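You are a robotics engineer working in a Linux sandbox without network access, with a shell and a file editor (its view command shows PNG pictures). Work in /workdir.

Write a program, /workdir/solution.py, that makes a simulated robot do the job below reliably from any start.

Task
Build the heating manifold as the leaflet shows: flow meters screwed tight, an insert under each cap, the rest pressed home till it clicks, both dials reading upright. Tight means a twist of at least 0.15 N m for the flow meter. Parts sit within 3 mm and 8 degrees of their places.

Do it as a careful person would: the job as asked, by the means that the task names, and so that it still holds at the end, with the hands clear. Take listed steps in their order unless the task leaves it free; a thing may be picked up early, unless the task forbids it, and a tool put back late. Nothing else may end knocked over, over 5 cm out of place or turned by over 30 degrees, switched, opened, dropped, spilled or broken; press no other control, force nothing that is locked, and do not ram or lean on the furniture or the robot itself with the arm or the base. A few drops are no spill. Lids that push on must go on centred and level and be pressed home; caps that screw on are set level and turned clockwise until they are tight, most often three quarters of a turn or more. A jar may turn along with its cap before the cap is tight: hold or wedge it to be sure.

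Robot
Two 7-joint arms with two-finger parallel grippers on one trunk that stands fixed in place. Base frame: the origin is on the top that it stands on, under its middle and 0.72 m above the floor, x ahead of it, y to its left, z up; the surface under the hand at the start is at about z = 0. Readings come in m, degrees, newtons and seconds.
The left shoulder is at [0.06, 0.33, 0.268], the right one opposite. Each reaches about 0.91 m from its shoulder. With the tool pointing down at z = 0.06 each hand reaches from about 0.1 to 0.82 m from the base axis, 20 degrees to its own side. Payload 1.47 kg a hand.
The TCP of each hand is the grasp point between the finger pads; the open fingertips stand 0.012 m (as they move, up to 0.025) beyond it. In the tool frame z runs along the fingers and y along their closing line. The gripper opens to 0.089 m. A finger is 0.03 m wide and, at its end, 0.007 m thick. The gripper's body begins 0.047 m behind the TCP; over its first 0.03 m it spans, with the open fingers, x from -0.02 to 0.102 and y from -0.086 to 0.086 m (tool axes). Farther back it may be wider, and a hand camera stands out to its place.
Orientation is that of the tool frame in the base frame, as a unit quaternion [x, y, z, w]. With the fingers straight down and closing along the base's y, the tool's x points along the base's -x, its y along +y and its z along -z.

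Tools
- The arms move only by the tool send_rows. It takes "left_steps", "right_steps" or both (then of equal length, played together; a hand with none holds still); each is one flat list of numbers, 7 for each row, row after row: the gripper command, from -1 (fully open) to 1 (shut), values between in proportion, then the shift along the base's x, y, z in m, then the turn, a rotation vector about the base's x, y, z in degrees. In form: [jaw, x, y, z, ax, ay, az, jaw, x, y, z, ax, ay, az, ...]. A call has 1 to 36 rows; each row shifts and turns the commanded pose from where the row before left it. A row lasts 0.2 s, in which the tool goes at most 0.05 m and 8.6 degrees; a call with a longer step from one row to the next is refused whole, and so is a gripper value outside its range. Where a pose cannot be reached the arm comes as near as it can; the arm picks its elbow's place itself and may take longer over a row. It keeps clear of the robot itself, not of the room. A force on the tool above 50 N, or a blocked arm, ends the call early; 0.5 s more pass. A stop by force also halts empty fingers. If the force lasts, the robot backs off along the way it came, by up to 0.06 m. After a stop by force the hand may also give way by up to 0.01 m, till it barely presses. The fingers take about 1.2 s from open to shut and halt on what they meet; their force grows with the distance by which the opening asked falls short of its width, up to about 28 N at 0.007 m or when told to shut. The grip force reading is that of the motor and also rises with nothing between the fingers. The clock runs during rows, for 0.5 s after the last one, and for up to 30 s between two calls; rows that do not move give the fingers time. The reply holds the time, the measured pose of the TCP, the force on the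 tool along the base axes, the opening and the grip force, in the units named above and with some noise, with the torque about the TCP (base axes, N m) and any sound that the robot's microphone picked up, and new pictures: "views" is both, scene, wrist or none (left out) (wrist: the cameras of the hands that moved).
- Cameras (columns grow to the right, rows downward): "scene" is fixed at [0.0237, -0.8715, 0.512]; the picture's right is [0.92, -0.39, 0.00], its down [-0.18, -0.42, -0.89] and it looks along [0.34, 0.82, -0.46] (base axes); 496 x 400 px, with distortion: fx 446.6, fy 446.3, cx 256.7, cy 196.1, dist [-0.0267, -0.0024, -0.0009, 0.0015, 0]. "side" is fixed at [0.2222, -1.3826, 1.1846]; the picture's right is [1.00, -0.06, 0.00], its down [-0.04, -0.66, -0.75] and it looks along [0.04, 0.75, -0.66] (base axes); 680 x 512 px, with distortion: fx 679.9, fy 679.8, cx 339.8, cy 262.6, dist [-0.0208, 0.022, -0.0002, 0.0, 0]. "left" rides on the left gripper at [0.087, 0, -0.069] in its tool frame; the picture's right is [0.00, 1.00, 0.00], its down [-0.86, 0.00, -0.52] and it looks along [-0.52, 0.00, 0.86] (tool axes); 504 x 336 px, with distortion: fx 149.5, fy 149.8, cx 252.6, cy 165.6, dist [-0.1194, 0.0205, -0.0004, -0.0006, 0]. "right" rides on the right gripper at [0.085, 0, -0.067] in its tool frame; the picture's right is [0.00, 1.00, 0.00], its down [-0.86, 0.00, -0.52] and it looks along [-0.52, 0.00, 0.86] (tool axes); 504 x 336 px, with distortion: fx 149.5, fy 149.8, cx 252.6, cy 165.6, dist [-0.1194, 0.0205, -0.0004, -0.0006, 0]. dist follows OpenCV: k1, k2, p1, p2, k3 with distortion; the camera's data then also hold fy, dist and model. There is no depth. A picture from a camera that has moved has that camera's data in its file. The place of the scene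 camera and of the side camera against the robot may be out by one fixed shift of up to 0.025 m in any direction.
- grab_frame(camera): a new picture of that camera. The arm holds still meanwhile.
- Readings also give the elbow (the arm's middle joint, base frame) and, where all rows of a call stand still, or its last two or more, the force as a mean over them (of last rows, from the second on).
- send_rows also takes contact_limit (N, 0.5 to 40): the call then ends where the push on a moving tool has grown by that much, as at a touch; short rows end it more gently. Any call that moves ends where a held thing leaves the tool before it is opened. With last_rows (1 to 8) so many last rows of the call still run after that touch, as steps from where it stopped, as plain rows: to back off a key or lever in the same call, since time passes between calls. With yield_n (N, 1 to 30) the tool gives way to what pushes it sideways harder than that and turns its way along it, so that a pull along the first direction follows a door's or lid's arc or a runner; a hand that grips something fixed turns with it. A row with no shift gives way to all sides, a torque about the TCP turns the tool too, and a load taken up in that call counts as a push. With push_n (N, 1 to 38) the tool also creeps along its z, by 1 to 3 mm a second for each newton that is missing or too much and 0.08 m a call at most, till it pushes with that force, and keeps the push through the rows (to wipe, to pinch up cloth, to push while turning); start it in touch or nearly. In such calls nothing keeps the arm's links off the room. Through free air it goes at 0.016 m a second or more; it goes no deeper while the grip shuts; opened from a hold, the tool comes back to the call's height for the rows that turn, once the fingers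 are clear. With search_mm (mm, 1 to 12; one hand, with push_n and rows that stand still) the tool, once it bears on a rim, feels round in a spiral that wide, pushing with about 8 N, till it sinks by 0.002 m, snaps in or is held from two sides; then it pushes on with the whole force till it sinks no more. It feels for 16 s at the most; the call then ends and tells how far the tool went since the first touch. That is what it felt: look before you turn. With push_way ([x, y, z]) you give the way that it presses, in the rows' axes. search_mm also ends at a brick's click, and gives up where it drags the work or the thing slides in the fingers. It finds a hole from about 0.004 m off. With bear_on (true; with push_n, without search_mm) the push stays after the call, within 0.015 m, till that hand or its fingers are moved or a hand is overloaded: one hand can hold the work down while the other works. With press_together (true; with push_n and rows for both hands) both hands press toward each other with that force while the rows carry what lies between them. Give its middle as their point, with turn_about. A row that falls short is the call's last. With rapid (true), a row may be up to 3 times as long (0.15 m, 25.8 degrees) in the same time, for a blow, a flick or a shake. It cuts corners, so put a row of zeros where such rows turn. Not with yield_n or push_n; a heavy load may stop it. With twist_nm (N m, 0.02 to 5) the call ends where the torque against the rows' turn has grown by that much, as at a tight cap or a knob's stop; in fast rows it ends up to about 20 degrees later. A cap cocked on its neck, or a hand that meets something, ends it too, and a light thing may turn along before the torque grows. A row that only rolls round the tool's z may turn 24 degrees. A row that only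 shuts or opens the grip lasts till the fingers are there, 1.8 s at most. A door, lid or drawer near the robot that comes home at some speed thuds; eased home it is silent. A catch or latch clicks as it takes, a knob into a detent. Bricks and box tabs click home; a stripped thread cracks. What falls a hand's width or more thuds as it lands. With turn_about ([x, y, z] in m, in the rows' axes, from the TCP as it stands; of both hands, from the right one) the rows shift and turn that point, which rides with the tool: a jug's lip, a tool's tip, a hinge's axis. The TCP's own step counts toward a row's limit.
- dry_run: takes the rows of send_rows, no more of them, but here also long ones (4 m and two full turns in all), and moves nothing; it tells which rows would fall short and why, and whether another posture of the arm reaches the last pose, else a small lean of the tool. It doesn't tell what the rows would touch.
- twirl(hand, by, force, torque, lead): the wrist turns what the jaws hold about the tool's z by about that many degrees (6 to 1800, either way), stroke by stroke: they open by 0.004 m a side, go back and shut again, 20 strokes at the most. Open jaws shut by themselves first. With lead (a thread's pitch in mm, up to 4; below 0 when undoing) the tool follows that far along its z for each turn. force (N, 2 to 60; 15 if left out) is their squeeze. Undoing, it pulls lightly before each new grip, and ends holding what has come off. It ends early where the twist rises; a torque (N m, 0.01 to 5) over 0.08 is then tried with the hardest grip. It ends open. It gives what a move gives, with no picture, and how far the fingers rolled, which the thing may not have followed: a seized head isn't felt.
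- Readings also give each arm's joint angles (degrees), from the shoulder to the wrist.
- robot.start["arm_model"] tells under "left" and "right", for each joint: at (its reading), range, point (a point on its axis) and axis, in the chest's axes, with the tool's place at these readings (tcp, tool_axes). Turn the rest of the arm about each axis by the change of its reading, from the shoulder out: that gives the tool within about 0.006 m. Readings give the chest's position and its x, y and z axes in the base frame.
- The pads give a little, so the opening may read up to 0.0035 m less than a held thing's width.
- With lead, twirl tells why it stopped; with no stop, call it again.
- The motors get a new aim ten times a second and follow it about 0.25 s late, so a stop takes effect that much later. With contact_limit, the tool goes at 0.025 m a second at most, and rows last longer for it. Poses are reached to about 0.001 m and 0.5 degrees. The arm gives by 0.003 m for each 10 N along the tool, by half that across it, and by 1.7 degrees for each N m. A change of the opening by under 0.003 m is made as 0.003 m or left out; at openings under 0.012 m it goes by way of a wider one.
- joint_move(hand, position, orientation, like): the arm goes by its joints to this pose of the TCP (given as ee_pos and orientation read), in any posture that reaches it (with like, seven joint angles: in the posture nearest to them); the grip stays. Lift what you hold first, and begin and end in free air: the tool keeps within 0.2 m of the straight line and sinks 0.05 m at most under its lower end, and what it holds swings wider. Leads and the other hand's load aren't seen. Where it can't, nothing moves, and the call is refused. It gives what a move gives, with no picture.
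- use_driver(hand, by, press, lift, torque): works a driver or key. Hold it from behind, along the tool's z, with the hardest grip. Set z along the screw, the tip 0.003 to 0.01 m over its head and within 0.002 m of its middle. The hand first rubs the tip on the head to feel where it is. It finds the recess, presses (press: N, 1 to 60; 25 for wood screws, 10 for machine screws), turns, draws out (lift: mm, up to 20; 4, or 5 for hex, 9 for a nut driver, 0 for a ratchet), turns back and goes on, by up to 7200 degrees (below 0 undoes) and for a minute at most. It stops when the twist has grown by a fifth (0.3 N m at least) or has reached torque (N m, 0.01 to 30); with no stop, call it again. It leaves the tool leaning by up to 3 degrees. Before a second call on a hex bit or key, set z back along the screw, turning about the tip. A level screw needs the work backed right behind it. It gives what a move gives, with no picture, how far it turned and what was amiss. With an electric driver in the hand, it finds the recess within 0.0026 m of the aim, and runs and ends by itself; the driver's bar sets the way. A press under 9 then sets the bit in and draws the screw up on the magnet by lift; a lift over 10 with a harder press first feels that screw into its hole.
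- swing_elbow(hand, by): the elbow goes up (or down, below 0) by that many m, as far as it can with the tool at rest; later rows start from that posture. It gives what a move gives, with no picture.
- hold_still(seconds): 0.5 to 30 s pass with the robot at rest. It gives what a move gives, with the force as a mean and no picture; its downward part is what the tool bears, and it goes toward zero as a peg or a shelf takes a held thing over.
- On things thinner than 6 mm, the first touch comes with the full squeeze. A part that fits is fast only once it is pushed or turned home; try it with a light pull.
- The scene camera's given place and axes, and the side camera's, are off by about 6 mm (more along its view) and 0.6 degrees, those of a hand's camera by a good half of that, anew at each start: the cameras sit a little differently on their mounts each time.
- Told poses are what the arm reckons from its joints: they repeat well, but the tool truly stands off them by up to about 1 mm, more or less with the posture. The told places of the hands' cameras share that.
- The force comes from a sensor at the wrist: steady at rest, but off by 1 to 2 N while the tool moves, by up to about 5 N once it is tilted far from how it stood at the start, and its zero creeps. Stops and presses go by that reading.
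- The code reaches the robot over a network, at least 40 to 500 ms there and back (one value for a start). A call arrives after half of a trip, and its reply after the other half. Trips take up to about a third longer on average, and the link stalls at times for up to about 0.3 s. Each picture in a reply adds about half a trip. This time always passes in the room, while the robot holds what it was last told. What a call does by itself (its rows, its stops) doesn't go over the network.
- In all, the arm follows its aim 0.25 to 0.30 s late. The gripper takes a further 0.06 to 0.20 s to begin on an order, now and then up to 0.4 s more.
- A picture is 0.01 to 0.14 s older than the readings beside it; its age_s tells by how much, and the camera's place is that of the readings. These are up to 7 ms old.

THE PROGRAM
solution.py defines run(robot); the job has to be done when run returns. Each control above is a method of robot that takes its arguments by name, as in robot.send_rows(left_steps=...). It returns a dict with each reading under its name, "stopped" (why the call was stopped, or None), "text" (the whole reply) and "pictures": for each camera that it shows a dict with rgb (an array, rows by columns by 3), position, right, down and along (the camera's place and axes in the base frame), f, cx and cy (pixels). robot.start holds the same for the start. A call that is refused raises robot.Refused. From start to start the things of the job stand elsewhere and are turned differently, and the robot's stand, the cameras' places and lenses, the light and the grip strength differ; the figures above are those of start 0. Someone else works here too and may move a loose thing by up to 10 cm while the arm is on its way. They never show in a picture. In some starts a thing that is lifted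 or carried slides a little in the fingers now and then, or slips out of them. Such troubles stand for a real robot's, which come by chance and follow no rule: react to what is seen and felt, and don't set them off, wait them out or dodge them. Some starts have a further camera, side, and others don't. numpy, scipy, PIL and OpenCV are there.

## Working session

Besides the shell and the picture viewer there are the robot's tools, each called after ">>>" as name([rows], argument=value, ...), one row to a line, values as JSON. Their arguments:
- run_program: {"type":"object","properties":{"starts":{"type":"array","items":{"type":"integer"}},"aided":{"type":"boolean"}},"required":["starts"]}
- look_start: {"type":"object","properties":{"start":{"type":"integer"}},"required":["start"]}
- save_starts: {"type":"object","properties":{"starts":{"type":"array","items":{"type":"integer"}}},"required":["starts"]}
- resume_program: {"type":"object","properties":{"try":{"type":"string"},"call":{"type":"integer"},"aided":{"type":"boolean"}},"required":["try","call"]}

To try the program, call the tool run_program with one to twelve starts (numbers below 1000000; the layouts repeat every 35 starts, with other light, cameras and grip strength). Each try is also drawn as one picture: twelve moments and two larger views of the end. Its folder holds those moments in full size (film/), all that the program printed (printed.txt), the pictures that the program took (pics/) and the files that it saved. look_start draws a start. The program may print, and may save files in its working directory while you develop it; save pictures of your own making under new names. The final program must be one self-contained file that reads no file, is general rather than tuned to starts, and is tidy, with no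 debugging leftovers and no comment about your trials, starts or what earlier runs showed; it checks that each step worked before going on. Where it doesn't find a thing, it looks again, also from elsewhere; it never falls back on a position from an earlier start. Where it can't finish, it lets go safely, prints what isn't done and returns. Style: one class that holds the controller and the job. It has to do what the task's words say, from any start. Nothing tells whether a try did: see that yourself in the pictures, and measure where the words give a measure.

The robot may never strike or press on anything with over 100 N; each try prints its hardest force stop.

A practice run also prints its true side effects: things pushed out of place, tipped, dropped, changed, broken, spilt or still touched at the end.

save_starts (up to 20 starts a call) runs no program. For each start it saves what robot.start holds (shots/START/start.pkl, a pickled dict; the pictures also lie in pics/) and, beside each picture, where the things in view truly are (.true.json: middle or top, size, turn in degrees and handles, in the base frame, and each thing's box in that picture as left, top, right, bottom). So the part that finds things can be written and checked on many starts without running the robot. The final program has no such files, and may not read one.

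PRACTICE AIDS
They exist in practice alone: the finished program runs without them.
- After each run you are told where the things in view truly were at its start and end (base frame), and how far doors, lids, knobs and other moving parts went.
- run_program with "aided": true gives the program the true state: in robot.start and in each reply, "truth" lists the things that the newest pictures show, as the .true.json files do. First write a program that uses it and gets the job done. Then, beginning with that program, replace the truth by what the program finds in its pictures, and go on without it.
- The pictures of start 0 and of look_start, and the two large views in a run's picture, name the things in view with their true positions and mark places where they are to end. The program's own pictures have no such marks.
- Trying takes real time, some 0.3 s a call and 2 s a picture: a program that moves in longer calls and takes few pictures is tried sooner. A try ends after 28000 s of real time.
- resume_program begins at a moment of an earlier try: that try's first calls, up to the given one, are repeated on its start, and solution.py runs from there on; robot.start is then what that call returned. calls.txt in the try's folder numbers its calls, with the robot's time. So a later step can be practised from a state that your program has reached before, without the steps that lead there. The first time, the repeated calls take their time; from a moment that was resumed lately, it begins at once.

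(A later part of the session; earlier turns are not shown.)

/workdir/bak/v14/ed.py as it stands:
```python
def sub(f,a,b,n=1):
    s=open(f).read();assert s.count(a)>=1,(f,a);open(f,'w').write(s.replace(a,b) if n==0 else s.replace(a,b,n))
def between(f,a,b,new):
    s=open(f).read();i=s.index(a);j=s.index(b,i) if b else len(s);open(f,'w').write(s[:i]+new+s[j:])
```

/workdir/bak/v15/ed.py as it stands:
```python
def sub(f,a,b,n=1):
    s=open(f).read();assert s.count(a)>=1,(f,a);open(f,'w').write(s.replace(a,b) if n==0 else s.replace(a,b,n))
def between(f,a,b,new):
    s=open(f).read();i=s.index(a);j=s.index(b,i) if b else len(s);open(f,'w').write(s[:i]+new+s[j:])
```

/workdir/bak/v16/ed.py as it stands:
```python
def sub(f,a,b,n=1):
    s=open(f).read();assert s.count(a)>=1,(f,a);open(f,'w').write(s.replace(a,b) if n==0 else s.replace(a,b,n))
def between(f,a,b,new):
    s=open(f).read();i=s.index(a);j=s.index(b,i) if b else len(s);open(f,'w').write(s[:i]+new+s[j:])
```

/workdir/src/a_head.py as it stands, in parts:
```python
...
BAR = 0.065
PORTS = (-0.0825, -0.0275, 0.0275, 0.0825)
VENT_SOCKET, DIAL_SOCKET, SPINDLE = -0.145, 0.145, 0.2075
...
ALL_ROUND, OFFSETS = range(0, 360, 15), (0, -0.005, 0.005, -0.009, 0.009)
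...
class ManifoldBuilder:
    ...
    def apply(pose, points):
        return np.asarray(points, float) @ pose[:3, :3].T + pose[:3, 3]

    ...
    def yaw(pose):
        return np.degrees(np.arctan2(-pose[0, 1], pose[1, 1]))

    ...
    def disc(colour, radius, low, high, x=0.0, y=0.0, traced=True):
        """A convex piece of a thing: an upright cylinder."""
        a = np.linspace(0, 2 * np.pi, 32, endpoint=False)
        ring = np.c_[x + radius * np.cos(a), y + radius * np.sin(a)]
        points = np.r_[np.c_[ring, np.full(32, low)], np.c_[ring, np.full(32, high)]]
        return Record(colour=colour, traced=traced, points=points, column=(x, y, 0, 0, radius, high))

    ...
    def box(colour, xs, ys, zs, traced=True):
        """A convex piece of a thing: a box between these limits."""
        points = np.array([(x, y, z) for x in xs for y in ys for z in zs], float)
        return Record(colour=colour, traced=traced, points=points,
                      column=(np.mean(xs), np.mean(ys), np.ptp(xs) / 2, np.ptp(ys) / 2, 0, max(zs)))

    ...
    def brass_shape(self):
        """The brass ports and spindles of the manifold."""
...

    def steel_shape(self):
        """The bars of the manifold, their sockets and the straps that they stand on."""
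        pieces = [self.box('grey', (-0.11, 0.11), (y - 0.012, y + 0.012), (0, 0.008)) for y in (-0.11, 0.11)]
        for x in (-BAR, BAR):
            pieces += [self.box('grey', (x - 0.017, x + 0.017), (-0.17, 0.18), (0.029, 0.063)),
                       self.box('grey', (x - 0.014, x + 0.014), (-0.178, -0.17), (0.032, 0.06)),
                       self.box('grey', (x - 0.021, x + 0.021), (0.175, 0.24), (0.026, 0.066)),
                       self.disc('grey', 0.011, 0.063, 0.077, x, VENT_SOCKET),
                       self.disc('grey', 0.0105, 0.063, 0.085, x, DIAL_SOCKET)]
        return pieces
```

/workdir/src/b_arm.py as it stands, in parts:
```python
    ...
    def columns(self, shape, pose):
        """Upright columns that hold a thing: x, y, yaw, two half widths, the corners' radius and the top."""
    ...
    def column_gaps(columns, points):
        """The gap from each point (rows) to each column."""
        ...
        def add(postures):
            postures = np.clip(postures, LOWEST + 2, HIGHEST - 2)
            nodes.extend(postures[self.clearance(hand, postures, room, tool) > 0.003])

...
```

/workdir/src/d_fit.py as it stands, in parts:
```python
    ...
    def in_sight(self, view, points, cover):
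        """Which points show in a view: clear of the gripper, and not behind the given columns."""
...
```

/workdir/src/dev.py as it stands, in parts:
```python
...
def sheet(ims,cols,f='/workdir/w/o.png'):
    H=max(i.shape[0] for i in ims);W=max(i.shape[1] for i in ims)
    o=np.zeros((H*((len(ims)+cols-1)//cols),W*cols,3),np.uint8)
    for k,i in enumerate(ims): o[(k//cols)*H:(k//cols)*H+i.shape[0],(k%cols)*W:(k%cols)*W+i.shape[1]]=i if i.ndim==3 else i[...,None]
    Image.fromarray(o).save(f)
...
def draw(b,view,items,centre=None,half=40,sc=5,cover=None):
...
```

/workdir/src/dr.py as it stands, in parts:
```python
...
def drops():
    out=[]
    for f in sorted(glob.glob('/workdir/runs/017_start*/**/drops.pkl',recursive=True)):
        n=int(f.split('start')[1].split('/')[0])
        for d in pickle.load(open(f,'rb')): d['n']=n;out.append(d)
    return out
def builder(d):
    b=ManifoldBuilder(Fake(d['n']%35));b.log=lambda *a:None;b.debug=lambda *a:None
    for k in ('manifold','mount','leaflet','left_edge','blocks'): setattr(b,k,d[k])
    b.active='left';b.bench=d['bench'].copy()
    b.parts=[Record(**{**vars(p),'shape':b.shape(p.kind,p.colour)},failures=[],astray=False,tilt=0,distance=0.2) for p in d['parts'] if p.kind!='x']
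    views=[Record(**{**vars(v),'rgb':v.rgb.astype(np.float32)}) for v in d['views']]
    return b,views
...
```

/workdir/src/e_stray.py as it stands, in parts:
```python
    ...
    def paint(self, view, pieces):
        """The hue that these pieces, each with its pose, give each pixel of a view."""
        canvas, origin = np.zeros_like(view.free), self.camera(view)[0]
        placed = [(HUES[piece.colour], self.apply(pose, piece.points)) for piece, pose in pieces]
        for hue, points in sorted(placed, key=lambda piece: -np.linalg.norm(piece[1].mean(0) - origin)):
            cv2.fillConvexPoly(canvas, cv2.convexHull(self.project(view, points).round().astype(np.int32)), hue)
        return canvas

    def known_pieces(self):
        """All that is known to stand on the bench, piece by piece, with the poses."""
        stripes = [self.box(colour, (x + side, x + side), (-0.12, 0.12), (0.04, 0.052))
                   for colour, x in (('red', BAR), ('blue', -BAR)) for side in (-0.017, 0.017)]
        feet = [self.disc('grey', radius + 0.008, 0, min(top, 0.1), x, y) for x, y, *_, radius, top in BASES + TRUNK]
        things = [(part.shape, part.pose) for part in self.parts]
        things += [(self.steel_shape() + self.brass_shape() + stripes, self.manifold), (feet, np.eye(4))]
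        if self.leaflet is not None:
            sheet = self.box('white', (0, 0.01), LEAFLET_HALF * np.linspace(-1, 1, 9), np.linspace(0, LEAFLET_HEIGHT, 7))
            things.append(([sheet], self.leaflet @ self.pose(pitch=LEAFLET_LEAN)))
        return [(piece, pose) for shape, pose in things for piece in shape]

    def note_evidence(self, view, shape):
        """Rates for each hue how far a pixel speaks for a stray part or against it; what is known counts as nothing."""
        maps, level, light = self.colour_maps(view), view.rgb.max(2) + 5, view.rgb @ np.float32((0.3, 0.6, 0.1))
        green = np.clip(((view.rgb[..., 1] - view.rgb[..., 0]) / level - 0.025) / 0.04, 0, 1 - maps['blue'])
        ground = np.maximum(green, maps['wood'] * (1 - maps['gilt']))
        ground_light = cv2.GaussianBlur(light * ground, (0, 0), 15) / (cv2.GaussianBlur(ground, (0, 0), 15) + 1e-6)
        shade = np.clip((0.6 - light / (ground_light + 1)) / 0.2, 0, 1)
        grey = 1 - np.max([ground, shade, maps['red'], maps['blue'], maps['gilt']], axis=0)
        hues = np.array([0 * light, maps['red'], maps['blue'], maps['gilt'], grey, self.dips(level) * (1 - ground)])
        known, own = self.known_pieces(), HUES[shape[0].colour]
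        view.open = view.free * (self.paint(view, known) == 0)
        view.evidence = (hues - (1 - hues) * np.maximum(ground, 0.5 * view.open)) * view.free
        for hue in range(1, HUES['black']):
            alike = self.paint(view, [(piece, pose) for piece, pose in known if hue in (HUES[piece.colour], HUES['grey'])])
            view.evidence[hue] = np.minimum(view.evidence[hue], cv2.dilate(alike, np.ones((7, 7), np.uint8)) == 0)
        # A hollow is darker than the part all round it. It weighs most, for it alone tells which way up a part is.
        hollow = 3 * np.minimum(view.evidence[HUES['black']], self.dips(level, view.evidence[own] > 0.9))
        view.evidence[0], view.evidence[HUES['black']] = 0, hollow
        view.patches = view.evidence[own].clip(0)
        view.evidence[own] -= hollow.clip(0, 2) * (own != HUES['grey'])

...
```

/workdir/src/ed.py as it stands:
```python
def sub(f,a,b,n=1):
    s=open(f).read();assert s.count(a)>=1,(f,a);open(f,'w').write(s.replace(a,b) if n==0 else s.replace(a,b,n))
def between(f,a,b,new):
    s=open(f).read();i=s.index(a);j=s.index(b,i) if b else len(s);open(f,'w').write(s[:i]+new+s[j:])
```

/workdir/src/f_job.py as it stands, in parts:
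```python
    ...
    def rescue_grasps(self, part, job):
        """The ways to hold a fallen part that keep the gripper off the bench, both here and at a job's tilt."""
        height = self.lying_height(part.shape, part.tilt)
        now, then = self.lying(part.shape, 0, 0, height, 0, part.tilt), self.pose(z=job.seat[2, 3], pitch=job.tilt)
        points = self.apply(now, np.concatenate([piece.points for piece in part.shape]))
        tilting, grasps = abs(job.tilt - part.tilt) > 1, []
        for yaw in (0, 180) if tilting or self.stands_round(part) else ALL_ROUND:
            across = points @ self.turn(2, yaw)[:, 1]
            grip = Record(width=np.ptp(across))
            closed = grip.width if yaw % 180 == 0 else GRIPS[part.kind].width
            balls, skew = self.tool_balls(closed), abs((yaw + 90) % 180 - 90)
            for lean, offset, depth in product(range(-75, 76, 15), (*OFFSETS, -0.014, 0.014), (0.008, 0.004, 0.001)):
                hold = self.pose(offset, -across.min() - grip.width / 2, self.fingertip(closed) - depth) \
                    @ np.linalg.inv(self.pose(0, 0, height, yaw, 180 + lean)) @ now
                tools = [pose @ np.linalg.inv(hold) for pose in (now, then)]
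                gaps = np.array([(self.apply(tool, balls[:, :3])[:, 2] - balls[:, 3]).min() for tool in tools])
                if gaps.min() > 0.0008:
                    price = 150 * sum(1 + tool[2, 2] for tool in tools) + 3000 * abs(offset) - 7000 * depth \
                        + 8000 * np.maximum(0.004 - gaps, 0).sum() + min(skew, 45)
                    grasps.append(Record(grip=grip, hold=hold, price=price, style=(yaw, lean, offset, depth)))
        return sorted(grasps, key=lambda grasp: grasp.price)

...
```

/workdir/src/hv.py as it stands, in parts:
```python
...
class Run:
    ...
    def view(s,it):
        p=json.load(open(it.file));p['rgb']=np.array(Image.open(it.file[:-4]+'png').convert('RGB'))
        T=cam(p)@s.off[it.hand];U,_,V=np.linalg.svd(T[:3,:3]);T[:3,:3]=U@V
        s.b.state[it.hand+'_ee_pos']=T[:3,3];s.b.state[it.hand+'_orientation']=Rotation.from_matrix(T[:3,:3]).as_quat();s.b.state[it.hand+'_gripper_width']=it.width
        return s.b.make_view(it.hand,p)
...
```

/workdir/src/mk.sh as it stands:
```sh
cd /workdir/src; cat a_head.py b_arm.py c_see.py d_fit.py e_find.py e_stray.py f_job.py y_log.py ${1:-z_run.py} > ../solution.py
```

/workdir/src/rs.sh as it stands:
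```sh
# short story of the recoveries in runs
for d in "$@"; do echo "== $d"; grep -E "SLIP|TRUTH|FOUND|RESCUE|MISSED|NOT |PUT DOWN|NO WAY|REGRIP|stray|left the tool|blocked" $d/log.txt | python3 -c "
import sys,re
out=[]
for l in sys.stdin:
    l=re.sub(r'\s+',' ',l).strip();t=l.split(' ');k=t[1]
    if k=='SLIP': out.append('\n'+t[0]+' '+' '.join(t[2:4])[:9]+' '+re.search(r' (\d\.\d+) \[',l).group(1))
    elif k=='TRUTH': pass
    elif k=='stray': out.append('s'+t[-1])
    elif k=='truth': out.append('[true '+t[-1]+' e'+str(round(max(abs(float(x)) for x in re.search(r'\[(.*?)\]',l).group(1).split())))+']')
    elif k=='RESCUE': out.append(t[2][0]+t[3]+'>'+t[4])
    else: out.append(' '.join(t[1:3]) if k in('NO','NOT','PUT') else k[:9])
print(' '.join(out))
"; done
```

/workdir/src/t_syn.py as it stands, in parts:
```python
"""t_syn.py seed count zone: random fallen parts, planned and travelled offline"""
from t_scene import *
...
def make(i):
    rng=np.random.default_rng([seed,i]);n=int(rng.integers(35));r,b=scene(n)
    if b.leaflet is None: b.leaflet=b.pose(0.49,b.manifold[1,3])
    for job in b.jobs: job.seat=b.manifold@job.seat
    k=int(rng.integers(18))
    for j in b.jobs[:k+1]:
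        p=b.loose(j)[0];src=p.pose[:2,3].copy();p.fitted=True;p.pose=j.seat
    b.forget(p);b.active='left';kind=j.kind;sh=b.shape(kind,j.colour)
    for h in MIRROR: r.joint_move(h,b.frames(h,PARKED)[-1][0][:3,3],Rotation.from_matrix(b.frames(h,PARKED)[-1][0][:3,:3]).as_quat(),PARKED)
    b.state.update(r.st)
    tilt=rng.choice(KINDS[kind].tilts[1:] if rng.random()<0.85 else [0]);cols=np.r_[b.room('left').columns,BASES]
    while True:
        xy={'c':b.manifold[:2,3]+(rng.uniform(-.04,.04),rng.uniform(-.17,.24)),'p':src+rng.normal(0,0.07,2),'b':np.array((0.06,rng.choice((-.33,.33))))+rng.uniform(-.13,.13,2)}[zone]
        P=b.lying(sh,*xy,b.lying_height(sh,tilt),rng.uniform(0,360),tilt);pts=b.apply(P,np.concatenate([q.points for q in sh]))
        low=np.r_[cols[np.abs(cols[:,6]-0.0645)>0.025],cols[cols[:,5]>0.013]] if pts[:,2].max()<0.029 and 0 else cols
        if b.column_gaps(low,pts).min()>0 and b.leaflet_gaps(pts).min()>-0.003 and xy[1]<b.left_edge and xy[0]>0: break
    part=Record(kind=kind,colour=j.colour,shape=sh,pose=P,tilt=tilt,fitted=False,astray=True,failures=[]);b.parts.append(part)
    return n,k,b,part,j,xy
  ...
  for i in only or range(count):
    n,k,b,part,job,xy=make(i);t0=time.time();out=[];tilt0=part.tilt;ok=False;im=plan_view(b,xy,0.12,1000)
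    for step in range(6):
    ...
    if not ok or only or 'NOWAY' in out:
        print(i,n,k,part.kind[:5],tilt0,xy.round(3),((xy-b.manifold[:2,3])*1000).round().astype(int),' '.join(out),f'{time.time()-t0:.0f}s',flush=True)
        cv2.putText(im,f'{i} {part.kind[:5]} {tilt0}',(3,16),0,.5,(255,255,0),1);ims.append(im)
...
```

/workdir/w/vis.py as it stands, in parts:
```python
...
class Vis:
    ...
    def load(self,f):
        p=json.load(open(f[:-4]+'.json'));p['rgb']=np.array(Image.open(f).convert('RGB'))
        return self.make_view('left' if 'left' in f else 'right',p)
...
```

>>> run_program(starts=[84,37,57,67,74])

```text
start 84: the program ran to its end; ended at 1834 s after 895 calls; force stops 0; side effects: none; picture: runs/027_start84/film.png
truly, at the start (base frame, m): valve insert middle [0.227, 0.737, 0.024], turned -69.0 degrees; valve insert middle [0.247, 0.685, 0.024], turned -69.0 degrees; valve insert middle [0.267, 0.634, 0.024], turned -69.0 degrees; valve insert middle [0.288, 0.583, 0.024], turned -69.0 degrees; flow meter middle [0.283, 0.758, 0.044], turned -69.0 degrees; blue valve cap middle [0.128, 0.091, 0.015], turned -102.0 degrees; flow meter middle [0.303, 0.707, 0.044], turned -69.0 degrees; blue valve cap middle [0.224, 0.124, 0.015], turned -95.0 degrees; flow meter middle [0.323, 0.656, 0.044], turned -69.0 degrees; blue valve cap middle [0.333, 0.008, 0.015], turned -59.0 degrees; flow meter middle [0.343, 0.605, 0.044], turned -69.0 degrees; blue valve cap middle [0.343, 0.115, 0.015], turned -59.0 degrees; air vent middle [0.218, -0.054, 0.043], turned -60.0 degrees; red thermometer middle [0.164, -0.085, 0.023], turned -60.0 degrees; red handle middle [0.494, 0.159, 0.01], turned -112.0 degrees; air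 vent middle [0.254, -0.116, 0.043], turned -60.0 degrees
truly, at the end (base frame, m): valve insert middle [0.258, 0.335, 0.083], turned -113.0 degrees; valve insert middle [0.258, 0.28, 0.083], turned -129.0 degrees; valve insert middle [0.258, 0.225, 0.083], turned -143.0 degrees; valve insert middle [0.368, 0.316, 0.01], turned -136.0 degrees; flow meter middle [0.388, 0.39, 0.097], turned -114.0 degrees; blue valve cap middle [0.128, 0.091, 0.015], turned -102.0 degrees; flow meter middle [0.388, 0.335, 0.097], turned -144.0 degrees; blue valve cap middle [0.258, 0.28, 0.09], turned -66.0 degrees; flow meter middle [0.388, 0.225, 0.097], turned 161.0 degrees; blue valve cap middle [0.258, 0.335, 0.09], turned -44.0 degrees; flow meter middle [0.388, 0.28, 0.097], turned -125.0 degrees; blue valve cap middle [0.258, 0.225, 0.09], turned -44.0 degrees; air vent middle [0.388, 0.162, 0.094], turned 79.0 degrees; red thermometer middle [0.388, 0.452, 0.082], turned -91.0 degrees; red handle middle [0.388, 0.515, 0.081], turned -90.0 degrees; air vent middle [0.258, 0.162, 0.094], turned -30.0 degrees
Not done: valve insert on the near bar, port 4
Not done: cap on the near bar, port 4

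start 37: the program ran to its end; ended at 1145 s after 455 calls; force stops 0; side effects: none; picture: runs/027_start37/film.png
truly, at the start (base frame, m): valve insert middle [0.373, 0.396, 0.024], turned -117.0 degrees; valve insert middle [0.347, 0.347, 0.024], turned -117.0 degrees; valve insert middle [0.322, 0.298, 0.024], turned -117.0 degrees; valve insert middle [0.297, 0.249, 0.024], turned -117.0 degrees; flow meter middle [0.426, 0.369, 0.044], turned -117.0 degrees; blue valve cap middle [0.129, -0.251, 0.015], turned -105.0 degrees; flow meter middle [0.401, 0.32, 0.044], turned -117.0 degrees; blue valve cap middle [0.199, -0.294, 0.015], turned -86.0 degrees; flow meter middle [0.376, 0.271, 0.044], turned -117.0 degrees; blue valve cap middle [0.18, -0.391, 0.015], turned -59.0 degrees; flow meter middle [0.35, 0.222, 0.044], turned -117.0 degrees; blue valve cap middle [0.31, -0.315, 0.015], turned -97.0 degrees; air vent middle [0.206, -0.481, 0.043], turned -94.0 degrees; red thermometer middle [0.144, -0.476, 0.023], turned -94.0 degrees; red handle middle [0.356, -0.306, 0.01], turned -84.0 degrees; air vent middle [0.201, -0.553, 0.043], turned -94.0 degrees
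truly, at the end (base frame, m): valve insert middle [0.258, -0.175, 0.083], turned 168.0 degrees; valve insert middle [0.258, -0.12, 0.083], turned 56.0 degrees; valve insert middle [0.258, -0.065, 0.083], turned -179.0 degrees; valve insert middle [0.258, -0.01, 0.083], turned -162.0 degrees; flow meter middle [0.388, -0.12, 0.097], turned -169.0 degrees; blue valve cap middle [0.258, -0.01, 0.09], turned -109.0 degrees; flow meter middle [0.388, -0.065, 0.097], turned -147.0 degrees; blue valve cap middle [0.258, -0.12, 0.09], turned -74.0 degrees; flow meter middle [0.388, -0.01, 0.097], turned -162.0 degrees; blue valve cap middle [0.258, -0.065, 0.09], turned -149.0 degrees; flow meter middle [0.388, -0.175, 0.097], turned -144.0 degrees; blue valve cap middle [0.258, -0.175, 0.09], turned -98.0 degrees; air vent middle [0.258, -0.238, 0.094], turned -22.0 degrees; red thermometer middle [0.388, 0.052, 0.082], turned -90.0 degrees; red handle middle [0.388, 0.115, 0.081], turned -89.0 degrees; air vent middle [0.388, -0.238, 0.094], turned -33.0 degrees

start 57: the program ran to its end; ended at 1138 s after 459 calls; force stops 0; side effects: none; picture: runs/027_start57/film.png
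truly, at the start (base frame, m): valve insert middle [0.203, 0.443, 0.024], turned -73.0 degrees; valve insert middle [0.22, 0.39, 0.024], turned -73.0 degrees; valve insert middle [0.236, 0.338, 0.024], turned -73.0 degrees; valve insert middle [0.252, 0.285, 0.024], turned -73.0 degrees; flow meter middle [0.26, 0.461, 0.044], turned -73.0 degrees; blue valve cap middle [0.145, -0.277, 0.015], turned -84.0 degrees; flow meter middle [0.277, 0.408, 0.044], turned -73.0 degrees; blue valve cap middle [0.203, -0.276, 0.015], turned -94.0 degrees; flow meter middle [0.293, 0.356, 0.044], turned -73.0 degrees; blue valve cap middle [0.207, -0.341, 0.015], turned -60.0 degrees; flow meter middle [0.31, 0.303, 0.044], turned -73.0 degrees; blue valve cap middle [0.315, -0.301, 0.015], turned -62.0 degrees; air vent middle [0.244, -0.426, 0.043], turned -103.0 degrees; red thermometer middle [0.184, -0.411, 0.023], turned -103.0 degrees; red handle middle [0.436, -0.219, 0.01], turned -109.0 degrees; air vent middle [0.228, -0.496, 0.043], turned -103.0 degrees
truly, at the end (base frame, m): valve insert middle [0.258, 0.04, 0.083], turned -177.0 degrees; valve insert middle [0.258, -0.015, 0.083], turned -110.0 degrees; valve insert middle [0.258, -0.07, 0.083], turned -93.0 degrees; valve insert middle [0.258, -0.125, 0.083], turned -116.0 degrees; flow meter middle [0.388, -0.07, 0.097], turned -175.0 degrees; blue valve cap middle [0.258, 0.04, 0.09], turned -84.0 degrees; flow meter middle [0.388, 0.04, 0.097], turned -85.0 degrees; blue valve cap middle [0.258, -0.125, 0.09], turned -79.0 degrees; flow meter middle [0.388, -0.015, 0.097], turned -140.0 degrees; blue valve cap middle [0.258, -0.015, 0.09], turned -46.0 degrees; flow meter middle [0.388, -0.125, 0.097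], turned -110.0 degrees; blue valve cap middle [0.258, -0.07, 0.09], turned -76.0 degrees; air vent middle [0.258, -0.188, 0.094], turned -28.0 degrees; red thermometer middle [0.388, 0.102, 0.082], turned -89.0 degrees; red handle middle [0.388, 0.165, 0.081], turned -90.0 degrees; air vent middle [0.388, -0.188, 0.094], turned -12.0 degrees

start 67: the program ran to its end; ended at 1033 s after 420 calls; force stops 0; side effects: none; picture: runs/027_start67/film.png
truly, at the start (base frame, m): valve insert middle [0.192, 0.641, 0.024], turned -88.0 degrees; valve insert middle [0.194, 0.586, 0.024], turned -88.0 degrees; valve insert middle [0.196, 0.531, 0.024], turned -88.0 degrees; valve insert middle [0.198, 0.476, 0.024], turned -88.0 degrees; flow meter middle [0.252, 0.644, 0.044], turned -88.0 degrees; blue valve cap middle [0.191, -0.107, 0.015], turned -113.0 degrees; flow meter middle [0.254, 0.589, 0.044], turned -88.0 degrees; blue valve cap middle [0.177, -0.009, 0.015], turned -113.0 degrees; flow meter middle [0.256, 0.534, 0.044], turned -88.0 degrees; blue valve cap middle [0.356, -0.071, 0.015], turned -84.0 degrees; flow meter middle [0.258, 0.479, 0.044], turned -88.0 degrees; blue valve cap middle [0.265, 0.001, 0.015], turned -111.0 degrees; air vent middle [0.393, -0.179, 0.043], turned -109.0 degrees; red thermometer middle [0.334, -0.159, 0.023], turned -109.0 degrees; red handle middle [0.349, 0.022, 0.01], turned -73.0 degrees; air vent middle [0.369, -0.247, 0.043], turned -109.0 degrees
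truly, at the end (base frame, m): valve insert middle [0.258, 0.125, 0.083], turned 138.0 degrees; valve insert middle [0.258, 0.18, 0.083], turned 138.0 degrees; flow meter middle [0.388, 0.125, 0.097], turned -175.0 degrees; blue valve cap middle [0.258, 0.235, 0.09], turned -70.0 degrees; flow meter middle [0.388, 0.18, 0.097], turned 170.0 degrees; blue valve cap middle [0.258, 0.18, 0.09], turned -83.0 degrees; flow meter middle [0.388, 0.235, 0.097], turned -132.0 degrees; blue valve cap middle [0.258, 0.29, 0.09], turned -40.0 degrees; flow meter middle [0.388, 0.29, 0.097], turned -133.0 degrees; blue valve cap middle [0.258, 0.125, 0.09], turned -96.0 degrees; air vent middle [0.388, 0.062, 0.094], turned -79.0 degrees; red thermometer middle [0.388, 0.352, 0.082], turned -91.0 degrees; red handle middle [0.388, 0.415, 0.081], turned -90.0 degrees; air vent middle [0.258, 0.062, 0.094], turned -64.0 degrees; blue thermometer middle [0.258, 0.352, 0.082], turned -90.0 degrees; blue handle middle [0.258, 0.415, 0.081], turned -90.0 degrees

start 74: the program ran to its end; ended at 1121 s after 469 calls; force stops 0; side effects: none; picture: runs/027_start74/film.png
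truly, at the start (base frame, m): valve insert middle [0.292, 0.713, 0.024], turned -55.0 degrees; valve insert middle [0.323, 0.668, 0.024], turned -55.0 degrees; valve insert middle [0.354, 0.622, 0.024], turned -55.0 degrees; valve insert middle [0.386, 0.577, 0.024], turned -55.0 degrees; flow meter middle [0.341, 0.747, 0.044], turned -55.0 degrees; blue valve cap middle [0.111, 0.119, 0.015], turned -72.0 degrees; flow meter middle [0.373, 0.702, 0.044], turned -55.0 degrees; blue valve cap middle [0.167, 0.199, 0.015], turned -114.0 degrees; flow meter middle [0.404, 0.656, 0.044], turned -55.0 degrees; blue valve cap middle [0.212, -0.004, 0.015], turned -114.0 degrees; flow meter middle [0.435, 0.611, 0.044], turned -55.0 degrees; blue valve cap middle [0.197, 0.093, 0.015], turned -112.0 degrees; air vent middle [0.259, -0.107, 0.043], turned -115.0 degrees; red thermometer middle [0.203, -0.081, 0.023], turned -115.0 degrees; red handle middle [0.343, 0.117, 0.01], turned -100.0 degrees; air vent middle [0.228, -0.172, 0.043], turned -115.0 degrees
truly, at the end (base frame, m): valve insert middle [0.258, 0.39, 0.083], turned -101.0 degrees; valve insert middle [0.258, 0.335, 0.083], turned -119.0 degrees; valve insert middle [0.258, 0.28, 0.083], turned -2.0 degrees; valve insert middle [0.258, 0.225, 0.083], turned -130.0 degrees; flow meter middle [0.388, 0.39, 0.097], turned -80.0 degrees; blue valve cap middle [0.258, 0.335, 0.09], turned 48.0 degrees; flow meter middle [0.388, 0.335, 0.097], turned -114.0 degrees; blue valve cap middle [0.258, 0.39, 0.09], turned -28.0 degrees; flow meter middle [0.388, 0.225, 0.097], turned -115.0 degrees; blue valve cap middle [0.258, 0.225, 0.09], turned -85.0 degrees; flow meter middle [0.388, 0.28, 0.097], turned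 -98.0 degrees; blue valve cap middle [0.258, 0.28, 0.09], turned -111.0 degrees; air vent middle [0.388, 0.162, 0.094], turned -70.0 degrees; red thermometer middle [0.388, 0.452, 0.082], turned -90.0 degrees; red handle middle [0.388, 0.515, 0.081], turned -90.0 degrees; air vent middle [0.258, 0.162, 0.094], turned -85.0 degrees
```

```bash
cd /workdir/runs; sh ../src/rs.sh 027_* | cut -c1-900; grep -E "LOST|SHIFTED|RESCUE|MISSED|NOT |PUT|stray" 027_start84/log.txt | cut -c1-190 | head -50
```

```text
== 027_start37
joint_mov s0.66 r78>78 s0.62 r78>0 s0.72
== 027_start57
REGRIP NOT SEATED PUT DOWN s0.42 MISSED NO WAY NO WAY NO WAY
== 027_start67
send_rows s0.7
== 027_start74
joint_mov s0.54 l78>0 s0.76 send_rows s0.71 MISSED
== 027_start84
joint_mov s0.48 l90>90 NO WAY s0.66 r90>0 s0.52 send_rows PUT DOWN s0.31 joint_mov s0.1 s0.04 s-0.19 s-0.27 s-0.44 s-0.02 NOT FOUND s0.16 s-0.04 s-0.26 NOT FOUND joint_mov s0.41 l90>0 s0.69 s0.32 NO RESCUE
54.6 LOST flow meter
63.4 stray flow meter [0.42   0.3598 0.0135] [39.9 90. ] 945 [0.4199 0.3595 0.0135] [39.9 91.5] 946 0.48
63.4 RESCUE left 90 90 (315, 0, 0.014, 0.008) 152 [ 0.3781 -0.0913  0.0175] [  19.4   22.9  -30.8  114.2 -164.1  -46.9  -25.5]
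120.5 stray flow meter [ 0.405  -0.1035  0.0135] [296.7  90. ] 1365 [ 0.405  -0.1035  0.0135] [296.7  90. ] 1365 0.66
120.5 RESCUE right 90 0 (0, 60, -0.009, 0.008) 99 [ 0.4046 -0.0913  0.    ] [   5.9   21.9    0.   127.6   56.5   73.4 -150. ]
157.3 stray flow meter [ 0.4053 -0.0909  0.0265] [316.4   0. ] 788 [ 0.4053 -0.0909  0.0265] [316.4   0. ] 788 0.52
537.9 SHIFTED flow meter 0.01
537.9 PUT DOWN flow meter
550.3 stray flow meter [0.2835 0.7575 0.0385] [320.5   0. ] 552 [0.2835 0.7579 0.037 ] [320.3  -0.4] 573 0.31
685.1 LOST valve insert
707.6 stray valve insert [0.3695 0.3114 0.0117] [264.6  78. ] 63 [0.3695 0.3119 0.0107] [265.9  78.8] 73 0.1
730.5 stray valve insert [0.3851 0.2748 0.0118] [ 79.9 126. ] -10 [0.3844 0.2672 0.0179] [256.9  42.7] 8 0.04
746.1 stray valve insert [0.2603 0.2263 0.0234] [333.5   0. ] -89 [0.2605 0.2259 0.0118] [197.7 150. ] -49 -0.19
754.2 stray valve insert [0.2589 0.3909 0.0117] [299.9  78. ] -142 [ 0.249   0.394  -0.0032] [-6.4 21.5] -61 -0.27
769.5 stray valve insert [0.2581 0.28   0.0117] [55.9 78. ] -136 [0.258  0.2791 0.0086] [16.1 48.5] -102 -0.44
777.5 stray valve insert [0.2598 0.2799 0.0117] [319.2  78. ] -65 [0.2555 0.2791 0.0048] [214.3 -36. ] -5 -0.02
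826.4 NOT FOUND
1227.0 stray valve insert [0.3724 0.3272 0.0117] [68.1 78. ] 36 [0.371  0.312  0.0066] [248.1  48.7] 110 0.16
1259.0 stray valve insert [0.2585 0.2815 0.0117] [60.5 78. ] -13 [0.2585 0.2815 0.0117] [60.5 78. ] -13 -0.04
1278.3 stray valve insert [0.3726 0.2752 0.0234] [219.7   0. ] -76 [0.3716 0.2742 0.0238] [330.9   3.8] -74 -0.26
1324.6 NOT FOUND
1440.8 LOST air vent
1446.9 stray air vent [0.3177 0.0378 0.014 ] [ 7.7 90. ] 866 [0.3177 0.0378 0.014 ] [ 7.7 90. ] 866 0.41
1446.9 RESCUE left 90 0 (0, 45, -0.009, 0.008) 89 [0.3243 0.0285 0.    ] [  32.3   24.1   -0.   114.3   27.7   80.3 -154.5]
1480.8 stray air vent [0.3241 0.0282 0.0305] [254.9   0. ] 1297 [0.3241 0.0282 0.0305] [254.9   0. ] 1297 0.69
1822.5 stray valve insert [0.3723 0.3284 0.0117] [69.3 78. ] 227 [0.3699 0.3126 0.0081] [272.2  95. ] 308 0.32
1822.5 NO RESCUE
```

```bash
cd /workdir/src; SC=4 python t_sv.py 027_84:707 027_84:1227 027_84:1822; awk '$1>675 && $1<686' ../runs/027_start84/log.txt | cut -c1-170
```

```text
027_84:707 valve insert [0.37  0.317 0.01 ] None [(0, -108), (126, -29), (78, 74)] odd [79 75] 0.1
027_84:1227 valve insert [0.37  0.319 0.01 ] None [(0, -103), (126, 44), (78, 155)] odd [ 78 155] 0.19
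027_84:1822 valve insert [0.37 0.32 0.01] None [(0, 53), (126, 171), (78, 286)] odd [ 84 308] 0.29
678.0     send_rows l [0.2879 0.582  0.0519] [-47  -4  -1 156   0  28  58]  F [-0.5, -0.2, 0.7] w 0.0336 
678.9     send_rows l [0.288  0.5839 0.0521] [-47  -4  -2 155   0  28  57]  F [-0.5, -0.2, 0.6] w 0.0336 
678.9 view left
678.9 low [1.4 0.  0. ] 0.88 57 -0.0
681.2     send_rows l [0.2872 0.5843 0.0517] [-47  -4  -2 155   0  28  57]  F [0.1, -0.7, 1.1] w 0.0216 
682.9     send_rows l [0.2867 0.5835 0.0945] [-46 -12  -2 154  -1  37  57]  F [-0.5, -0.3, -0.1] w 0.0216 
682.9 place valve insert [0.2588 0.2258 0.0655] 29 [ 27.5 -49.   -0.  169.4   0.6  59.4  42. ]
685.1     joint_move l [0.3043 0.3751 0.1824] [-10 -46   0 162   0  63  50] 1.0 F [-0.2, -0.1, 0.6] w 0.0 {'stopped': 'stopped (left hand): the held thing left the tool',
685.1 LOST valve insert
685.1 view left
685.1 TRUTH []
```

View /workdir/w/o.png

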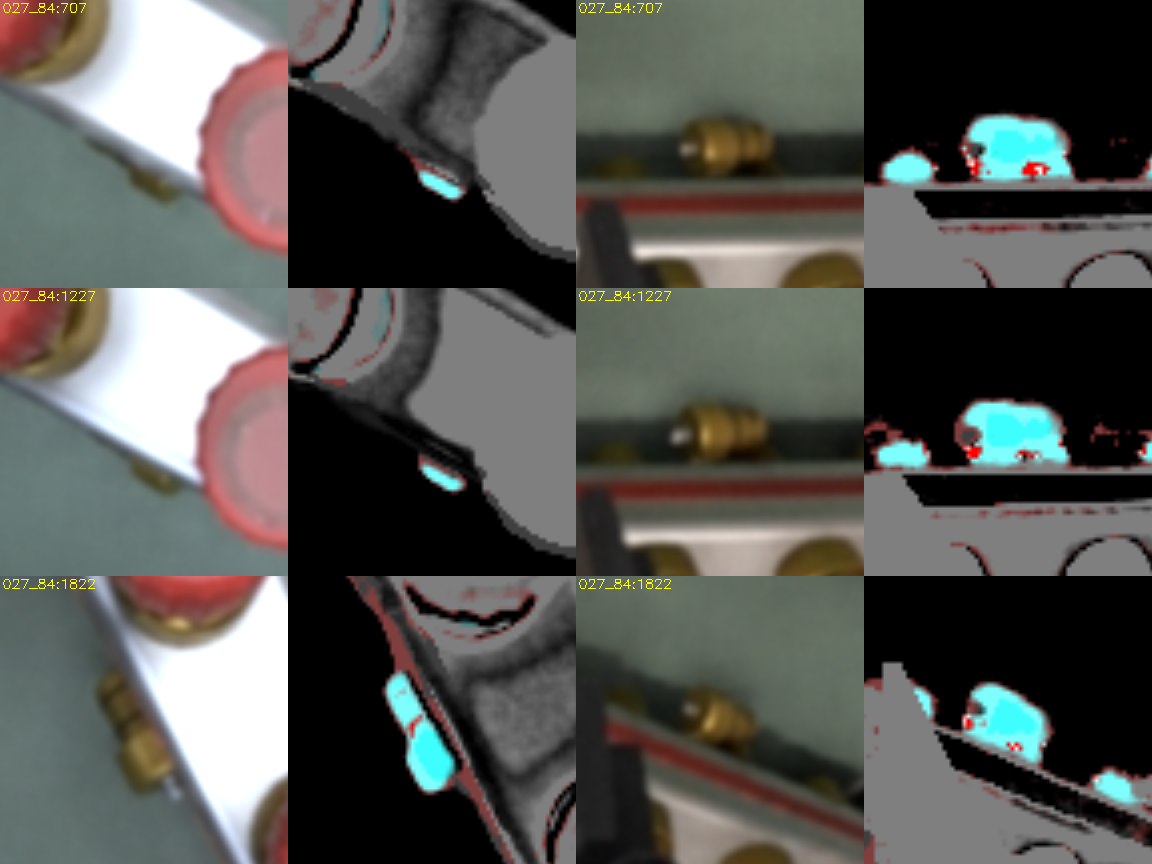

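```bash
cd /workdir/src; cat > t_out.py <<'E'
from hv import *
r=Run('027_start84');b=r.b;ims=[]
c=[]
for it in r.items:
    p=np.array(json.load(open(it.file))['position']);al=np.array(json.load(open(it.file))['along'])
    for x in (-BAR,BAR):
        P=b.apply(b.manifold,(x,0.0275,0.02));d=P-p
        if np.linalg.norm(d)<0.27 and d@al/np.linalg.norm(d)>0.75: c.append((abs(d[0])/abs(d[2]),it.k,x))
seen=set()
for s,k,x in sorted(c,reverse=True):
    it=r.items[k];v=r.view(it);P=b.apply(b.manifold,(x,0.0275,0.02));key=tuple((v.position*30).round())
    if key in seen or not b.in_sight(v,P[None],None)[0]: continue
    seen.add(key);lo=float(sys.argv[1]);rad=float(sys.argv[2])
    ims.append(draw(b,v,[([b.disc('brass',rad,lo,0.029,x,y) for y in PORTS[1::2]],b.manifold)],P,half=70,sc=3.2))
    if len(ims)==6: break
sheet(ims,3)
E
python t_out.py 0.014 0.012
```

```text
(no output)
```

View /workdir/w/o.png

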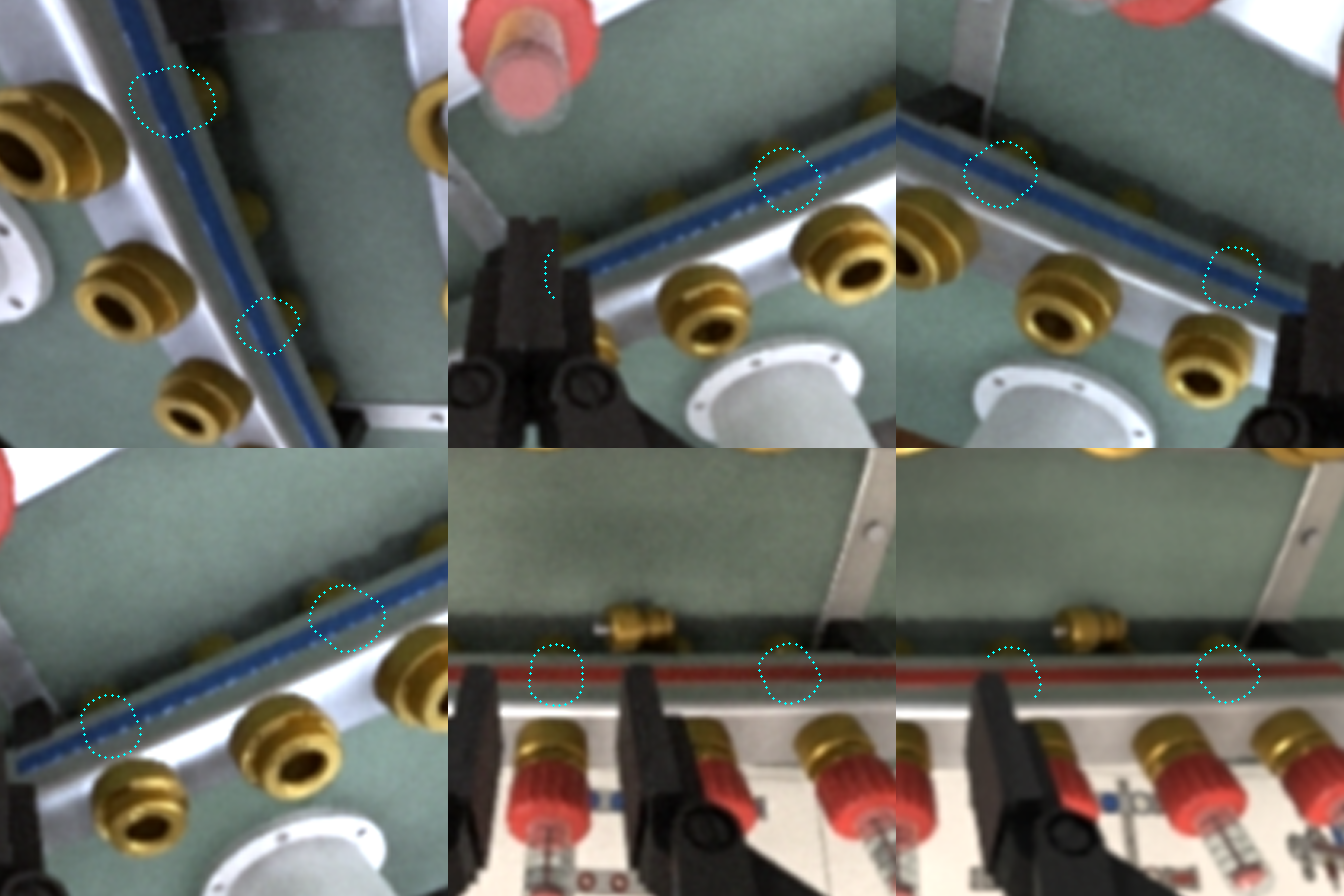

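```bash
cd /workdir/src; cat t_st.py; python - <<'E'
from ed import sub, between
between('a_head.py','    def steel_shape(self):',None,'''    def steel_shape(self, lengths=1):
        """The bars of the manifold, each in so many lengths, their sockets and the straps that they stand on."""
        pieces = [self.box('grey', (-0.11, 0.11), (y - 0.012, y + 0.012), (0, 0.008)) for y in (-0.11, 0.11)]
        cuts = np.linspace(-0.17, 0.18, lengths + 1)
        for x in (-BAR, BAR):
            pieces += [self.box('grey', (x - 0.017, x + 0.017), ends, (0.029, 0.063)) for ends in zip(cuts, cuts[1:])]
            pieces += [self.box('grey', (x - 0.014, x + 0.014), (-0.178, -0.17), (0.032, 0.06)),
                       self.box('grey', (x - 0.021, x + 0.021), (0.175, 0.24), (0.026, 0.066)),
                       self.disc('grey', 0.011, 0.063, 0.077, x, VENT_SOCKET),
                       self.disc('grey', 0.0105, 0.063, 0.085, x, DIAL_SOCKET)]
        return pieces
''')
sub('e_stray.py','''        stripes = [self.box(colour, (x + side, x + side), (-0.12, 0.12), (0.04, 0.052))
                   for colour, x in (('red', BAR), ('blue', -BAR)) for side in (-0.017, 0.017)]
''','''        stripes = [self.box(colour, (x + side, x + side), (y - 0.04, y + 0.04), (0.04, 0.052))
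                   for colour, x in (('red', BAR), ('blue', -BAR)) for side in (-0.017, 0.017) for y in PORTS]
        outlets = [self.disc('brass', 0.0115, 0.004, 0.029, x, y) for x in (-BAR, BAR) for y in PORTS]
''')
sub('e_stray.py','self.steel_shape() + self.brass_shape() + stripes,','self.steel_shape(7) + self.brass_shape() + stripes + outlets,')
sub('e_stray.py','''        view.evidence = (hues - (1 - hues) * np.maximum(ground, 0.5 * view.open)) * view.free
''','''        steel = self.paint(view, [(piece, self.manifold) for piece in self.steel_shape(7)]) > 0  # it mirrors the bench
        view.evidence = (hues - (1 - hues) * np.maximum(ground * ~steel, 0.5 * view.open)) * view.free
''')
sub('f_job.py','(*OFFSETS, -0.014, 0.014)','(*OFFSETS, -0.014, 0.014, -0.018, 0.018)')
E
sh mk.sh; SC=4 python t_sv.py 027_84:707 027_84:1227 027_84:1822 021_8:0 2>&1 | tail -4; time python t_st.py | cut -c1-200
```

```text
from dr import *
D=drops();ims=[]
idx=[int(a) for a in sys.argv[1:] if a.isdigit()] or range(len(D))
def prep(i):
    d=D[i];b,views=builder(d);t=d['truth']
    for e in D[:i]:
        if e['n']==d['n'] and e['truth']['centre'][2]>0 and np.linalg.norm(np.array(e['truth']['centre'])-t['centre'])>0.02:
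            sh=b.shape(e['kind'],e['colour']);b.parts.append(Record(kind='x',shape=[b.disc(c,0.021+0.0001*k,-0.012,0.012) for k,c in enumerate([sh[0].colour])],pose=b.pose(*e['truth']['centre']),fitted=True))
    for v in views: b.note_evidence(v,b.shape(d['kind'],d['colour']))
    return d,b,views,t
if __name__=='__main__':
  for i in idx:
    if D[i]['truth']['centre'][2]<0: continue
    d,b,views,t=prep(i);c=np.array(t['centre']);sh=b.shape(d['kind'],d['colour']);t0=time.time()
    wide=[]
    for v in views[:2]:
        s=[(round(np.linalg.norm(p[:2]-c[:2])*1000),round(float(b.best),1)) for p in b.stray_spots([v],v.tool[:3,3],0.25,[0.02])]
        wide.append(' '.join(f'{"*" if a<25 else ""}{x}' for a,x in s))
    close=views[-2:];spot=next(b.stray_spots(close,c+(0.005,-0.005,0),0.04,np.arange(0.01,0.11,0.008)),None)
    p=None if spot is None else b.fit_stray(close,d['kind'],d['colour'],spot)
    out=''
    if p:
        mid=b.apply(p.pose,(0,0,t['size'][2]/2));plain,odd,_,share=b.info
        out=f"tilt {p.tilt:.0f}/{t['tilt']} err {((mid-c)*1000).round().astype(int)} sh {share:.2f} odd {odd[0]/plain[0]:.2f} 2nd {_[-2][0]/plain[0]:.2f}"
    if not p or len(idx)<=12 or abs(p.tilt-t['tilt'])>15 or share<0.42 or np.abs(mid-c).max()>0.004 or _[-2][0]/plain[0]>0.9 or '*' not in ''.join(wide): print(i,d['kind'][:5],'|'.join(wide),'::',out,flush=True)
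    if len(idx)<=12:
        for v in close:
            ims.append(draw(b,v,[([Record(**{**vars(q),'traced':True}) for q in p.shape],p.pose)] if p else [],c,half=36,sc=3.1));cv2.putText(ims[-1],str(i),(2,12),0,.45,(255,255,0),1)
            u=b.project(v,c).astype(int);e=v.evidence[HUES[sh[0].colour]]
            ims.append(cv2.warpAffine((127+127*e).astype(np.uint8),np.float32([[3.1,0,-(u[0]-36)*3.1],[0,3.1,-(u[1]-36)*3.1]]),ims[-1].shape[:2]))
  if ims: sheet(ims,8)
027_84:707 valve insert [0.368 0.313 0.01 ] 78 [(0, 96), (126, 149), (78, 252)] odd [ 76 266] 0.39
027_84:1227 valve insert [0.366 0.315 0.01 ] 78 [(0, 110), (126, 181), (78, 325)] odd [ 75 345] 0.45
027_84:1822 valve insert [0.366 0.316 0.01 ] 78 [(0, 163), (126, 248), (78, 383)] odd [ 78 385] 0.44
021_8:0 flow meter [0.315 0.247 0.01 ] 90 [(0, -313), (90, 951)] odd [ 90 951] 0.49
12 handl *0.4|*0.5 :: tilt 180/180 err [ 0  0 -1] sh 0.38 odd 1.00 2nd 0.93
20 valve *0.5|*0.5 :: tilt 78/59 err [ 1 -1  1] sh 0.44 odd 1.11 2nd 0.87
22 flow  *0.8|*0.8 :: tilt 0/0 err [ 0 -1 -7] sh 1.24 odd 12.65 2nd 0.58
28 air v 0.7 *0.4|0.8 *0.5 0.3 :: tilt 90/90 err [0 0 0] sh 0.38 odd 1.07 2nd 0.07
30 cap *0.6 0.6 0.5|0.7 *0.7 0.5 :: tilt 180/180 err [-39 -46  -1] sh 1.62 odd 1.00 2nd -0.08
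33 valve *0.4|*0.5 :: tilt 78/79 err [0 0 0] sh 0.34 odd 1.02 2nd 0.75
35 valve | :: tilt 126/126 err [-1 -2  0] sh 0.37 odd 1.01 2nd 0.95
43 cap *0.9 0.6|*0.9 0.6 :: tilt 90/90 err [0 1 0] sh 0.91 odd 1.05 2nd 0.97
44 cap *0.9 0.6|*0.9 :: tilt 0/0 err [1 1 0] sh 1.00 odd 1.00 2nd 0.92
46 valve *0.4|*0.4 :: tilt 78/78 err [ 1  1 -1] sh 0.56 odd 1.00 2nd 0.91
49 flow  |*0.5 :: tilt 90/91 err [1 0 1] sh 0.38 odd 1.03 2nd -1.20
real	1m12.875s
user	1m12.703s
sys	0m0.343s
```

```bash
cd /workdir/src; python t_st.py 35 30 | cut -c1-200; python - <<'E'
from dr import *
D=drops()
for i in (35,30): print(D[i]['n'],D[i]['truth']['centre'],builder(D[i])[0].manifold[:2,3])
E
cp ../solution.py /tmp/cur.py; (cd ../bak/v17; cat a_head.py b_arm.py c_see.py d_fit.py e_find.py e_stray.py f_job.py y_log.py > ../../solution.py); python t_st.py 35 30 | cut -c1-200; cp /tmp/cur.py ../solution.py; python t_nr.py 027_84:1822.5
```

```text
35 valve | :: tilt 126/126 err [-1 -2  0] sh 0.37 odd 1.01 2nd 0.95
30 cap *0.6 0.6 0.5|0.7 *0.7 0.5 :: tilt 180/180 err [-39 -46  -1] sh 1.62 odd 1.00 2nd -0.08
54 [0.241, 0.432, 0.015] [0.3236 0.2069]
54 [0.149, 0.186, 0.015] [0.3236 0.2069]
35 valve | :: tilt 126/126 err [1 1 0] sh 0.30 odd 1.15 2nd 0.99
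30 cap *0.6 0.6 0.5|0.7 *0.7 0.5 :: tilt 180/180 err [-39 -46  -1] sh 1.62 odd 1.00 2nd -0.08
027_84:1822.5 handle [0.3694 0.326  0.0093] 95.0 0.9800000000000018 [[0.286, 0.671, 0.058, 0.111], [0.208, -0.101, 0.059, 0.064]]
None
```

```bash
cd /workdir/src; python - <<'E'
from ed import sub
sub('t_syn.py',"k=int(rng.integers(18))","k=int(rng.integers(18)) if zone!='u' else int(rng.choice([0,1,2,3,4,5,6,7,4,5,12,13,16,17]))")
sub('t_syn.py',"'p':src","'u':b.manifold[:2,3]+(rng.choice((-BAR,BAR))+rng.choice((-1,1))*rng.uniform(0.016,0.03),rng.uniform(-.17,.17)),'p':src")
sub('t_syn.py',"        if b.column_gaps(low,pts)","""        if zone=='u' and pts[:,2].max()<0.029:
            low=np.array(b.columns([b.disc('brass',0.0115,0,0.029,x,y) for x in(-BAR,BAR) for y in PORTS]+[b.box('grey',(x-.017,x+.017),(y-.012,y+.012),(0,.03)) for x in(-BAR,BAR) for y in(-.11,.11)],b.manifold)+b.blocks)
            pts=np.concatenate([pts]+[b.apply(P,np.linspace(q.points[:len(q.points)//2],q.points[len(q.points)//2:],4).reshape(-1,3)) for q in sh])
        if b.column_gaps(low,pts)""")
sub('t_syn.py',"((xy-b.manifold[:2,3])*1000).round().astype(int),","((xy-b.manifold[:2,3])*1000).round().astype(int),round(yaw0),")
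sub('t_syn.py',"tilt0=part.tilt;","tilt0=part.tilt;yaw0=b.yaw(part.pose);")
E
time python t_syn.py 1 40 u | cut -c1-150
```

```text
Still running in the background as job /tmp/bash_jobs.1000/23984e10727f (pid 9352).
```

```bash
cat /tmp/bash_jobs.1000/23984e10727f/stdout; ps aux | grep t_syn | head -3
```

```text
agent     9682  0.0  0.0   4320  2656 ?        S    02:07   0:00 grep t_syn
```

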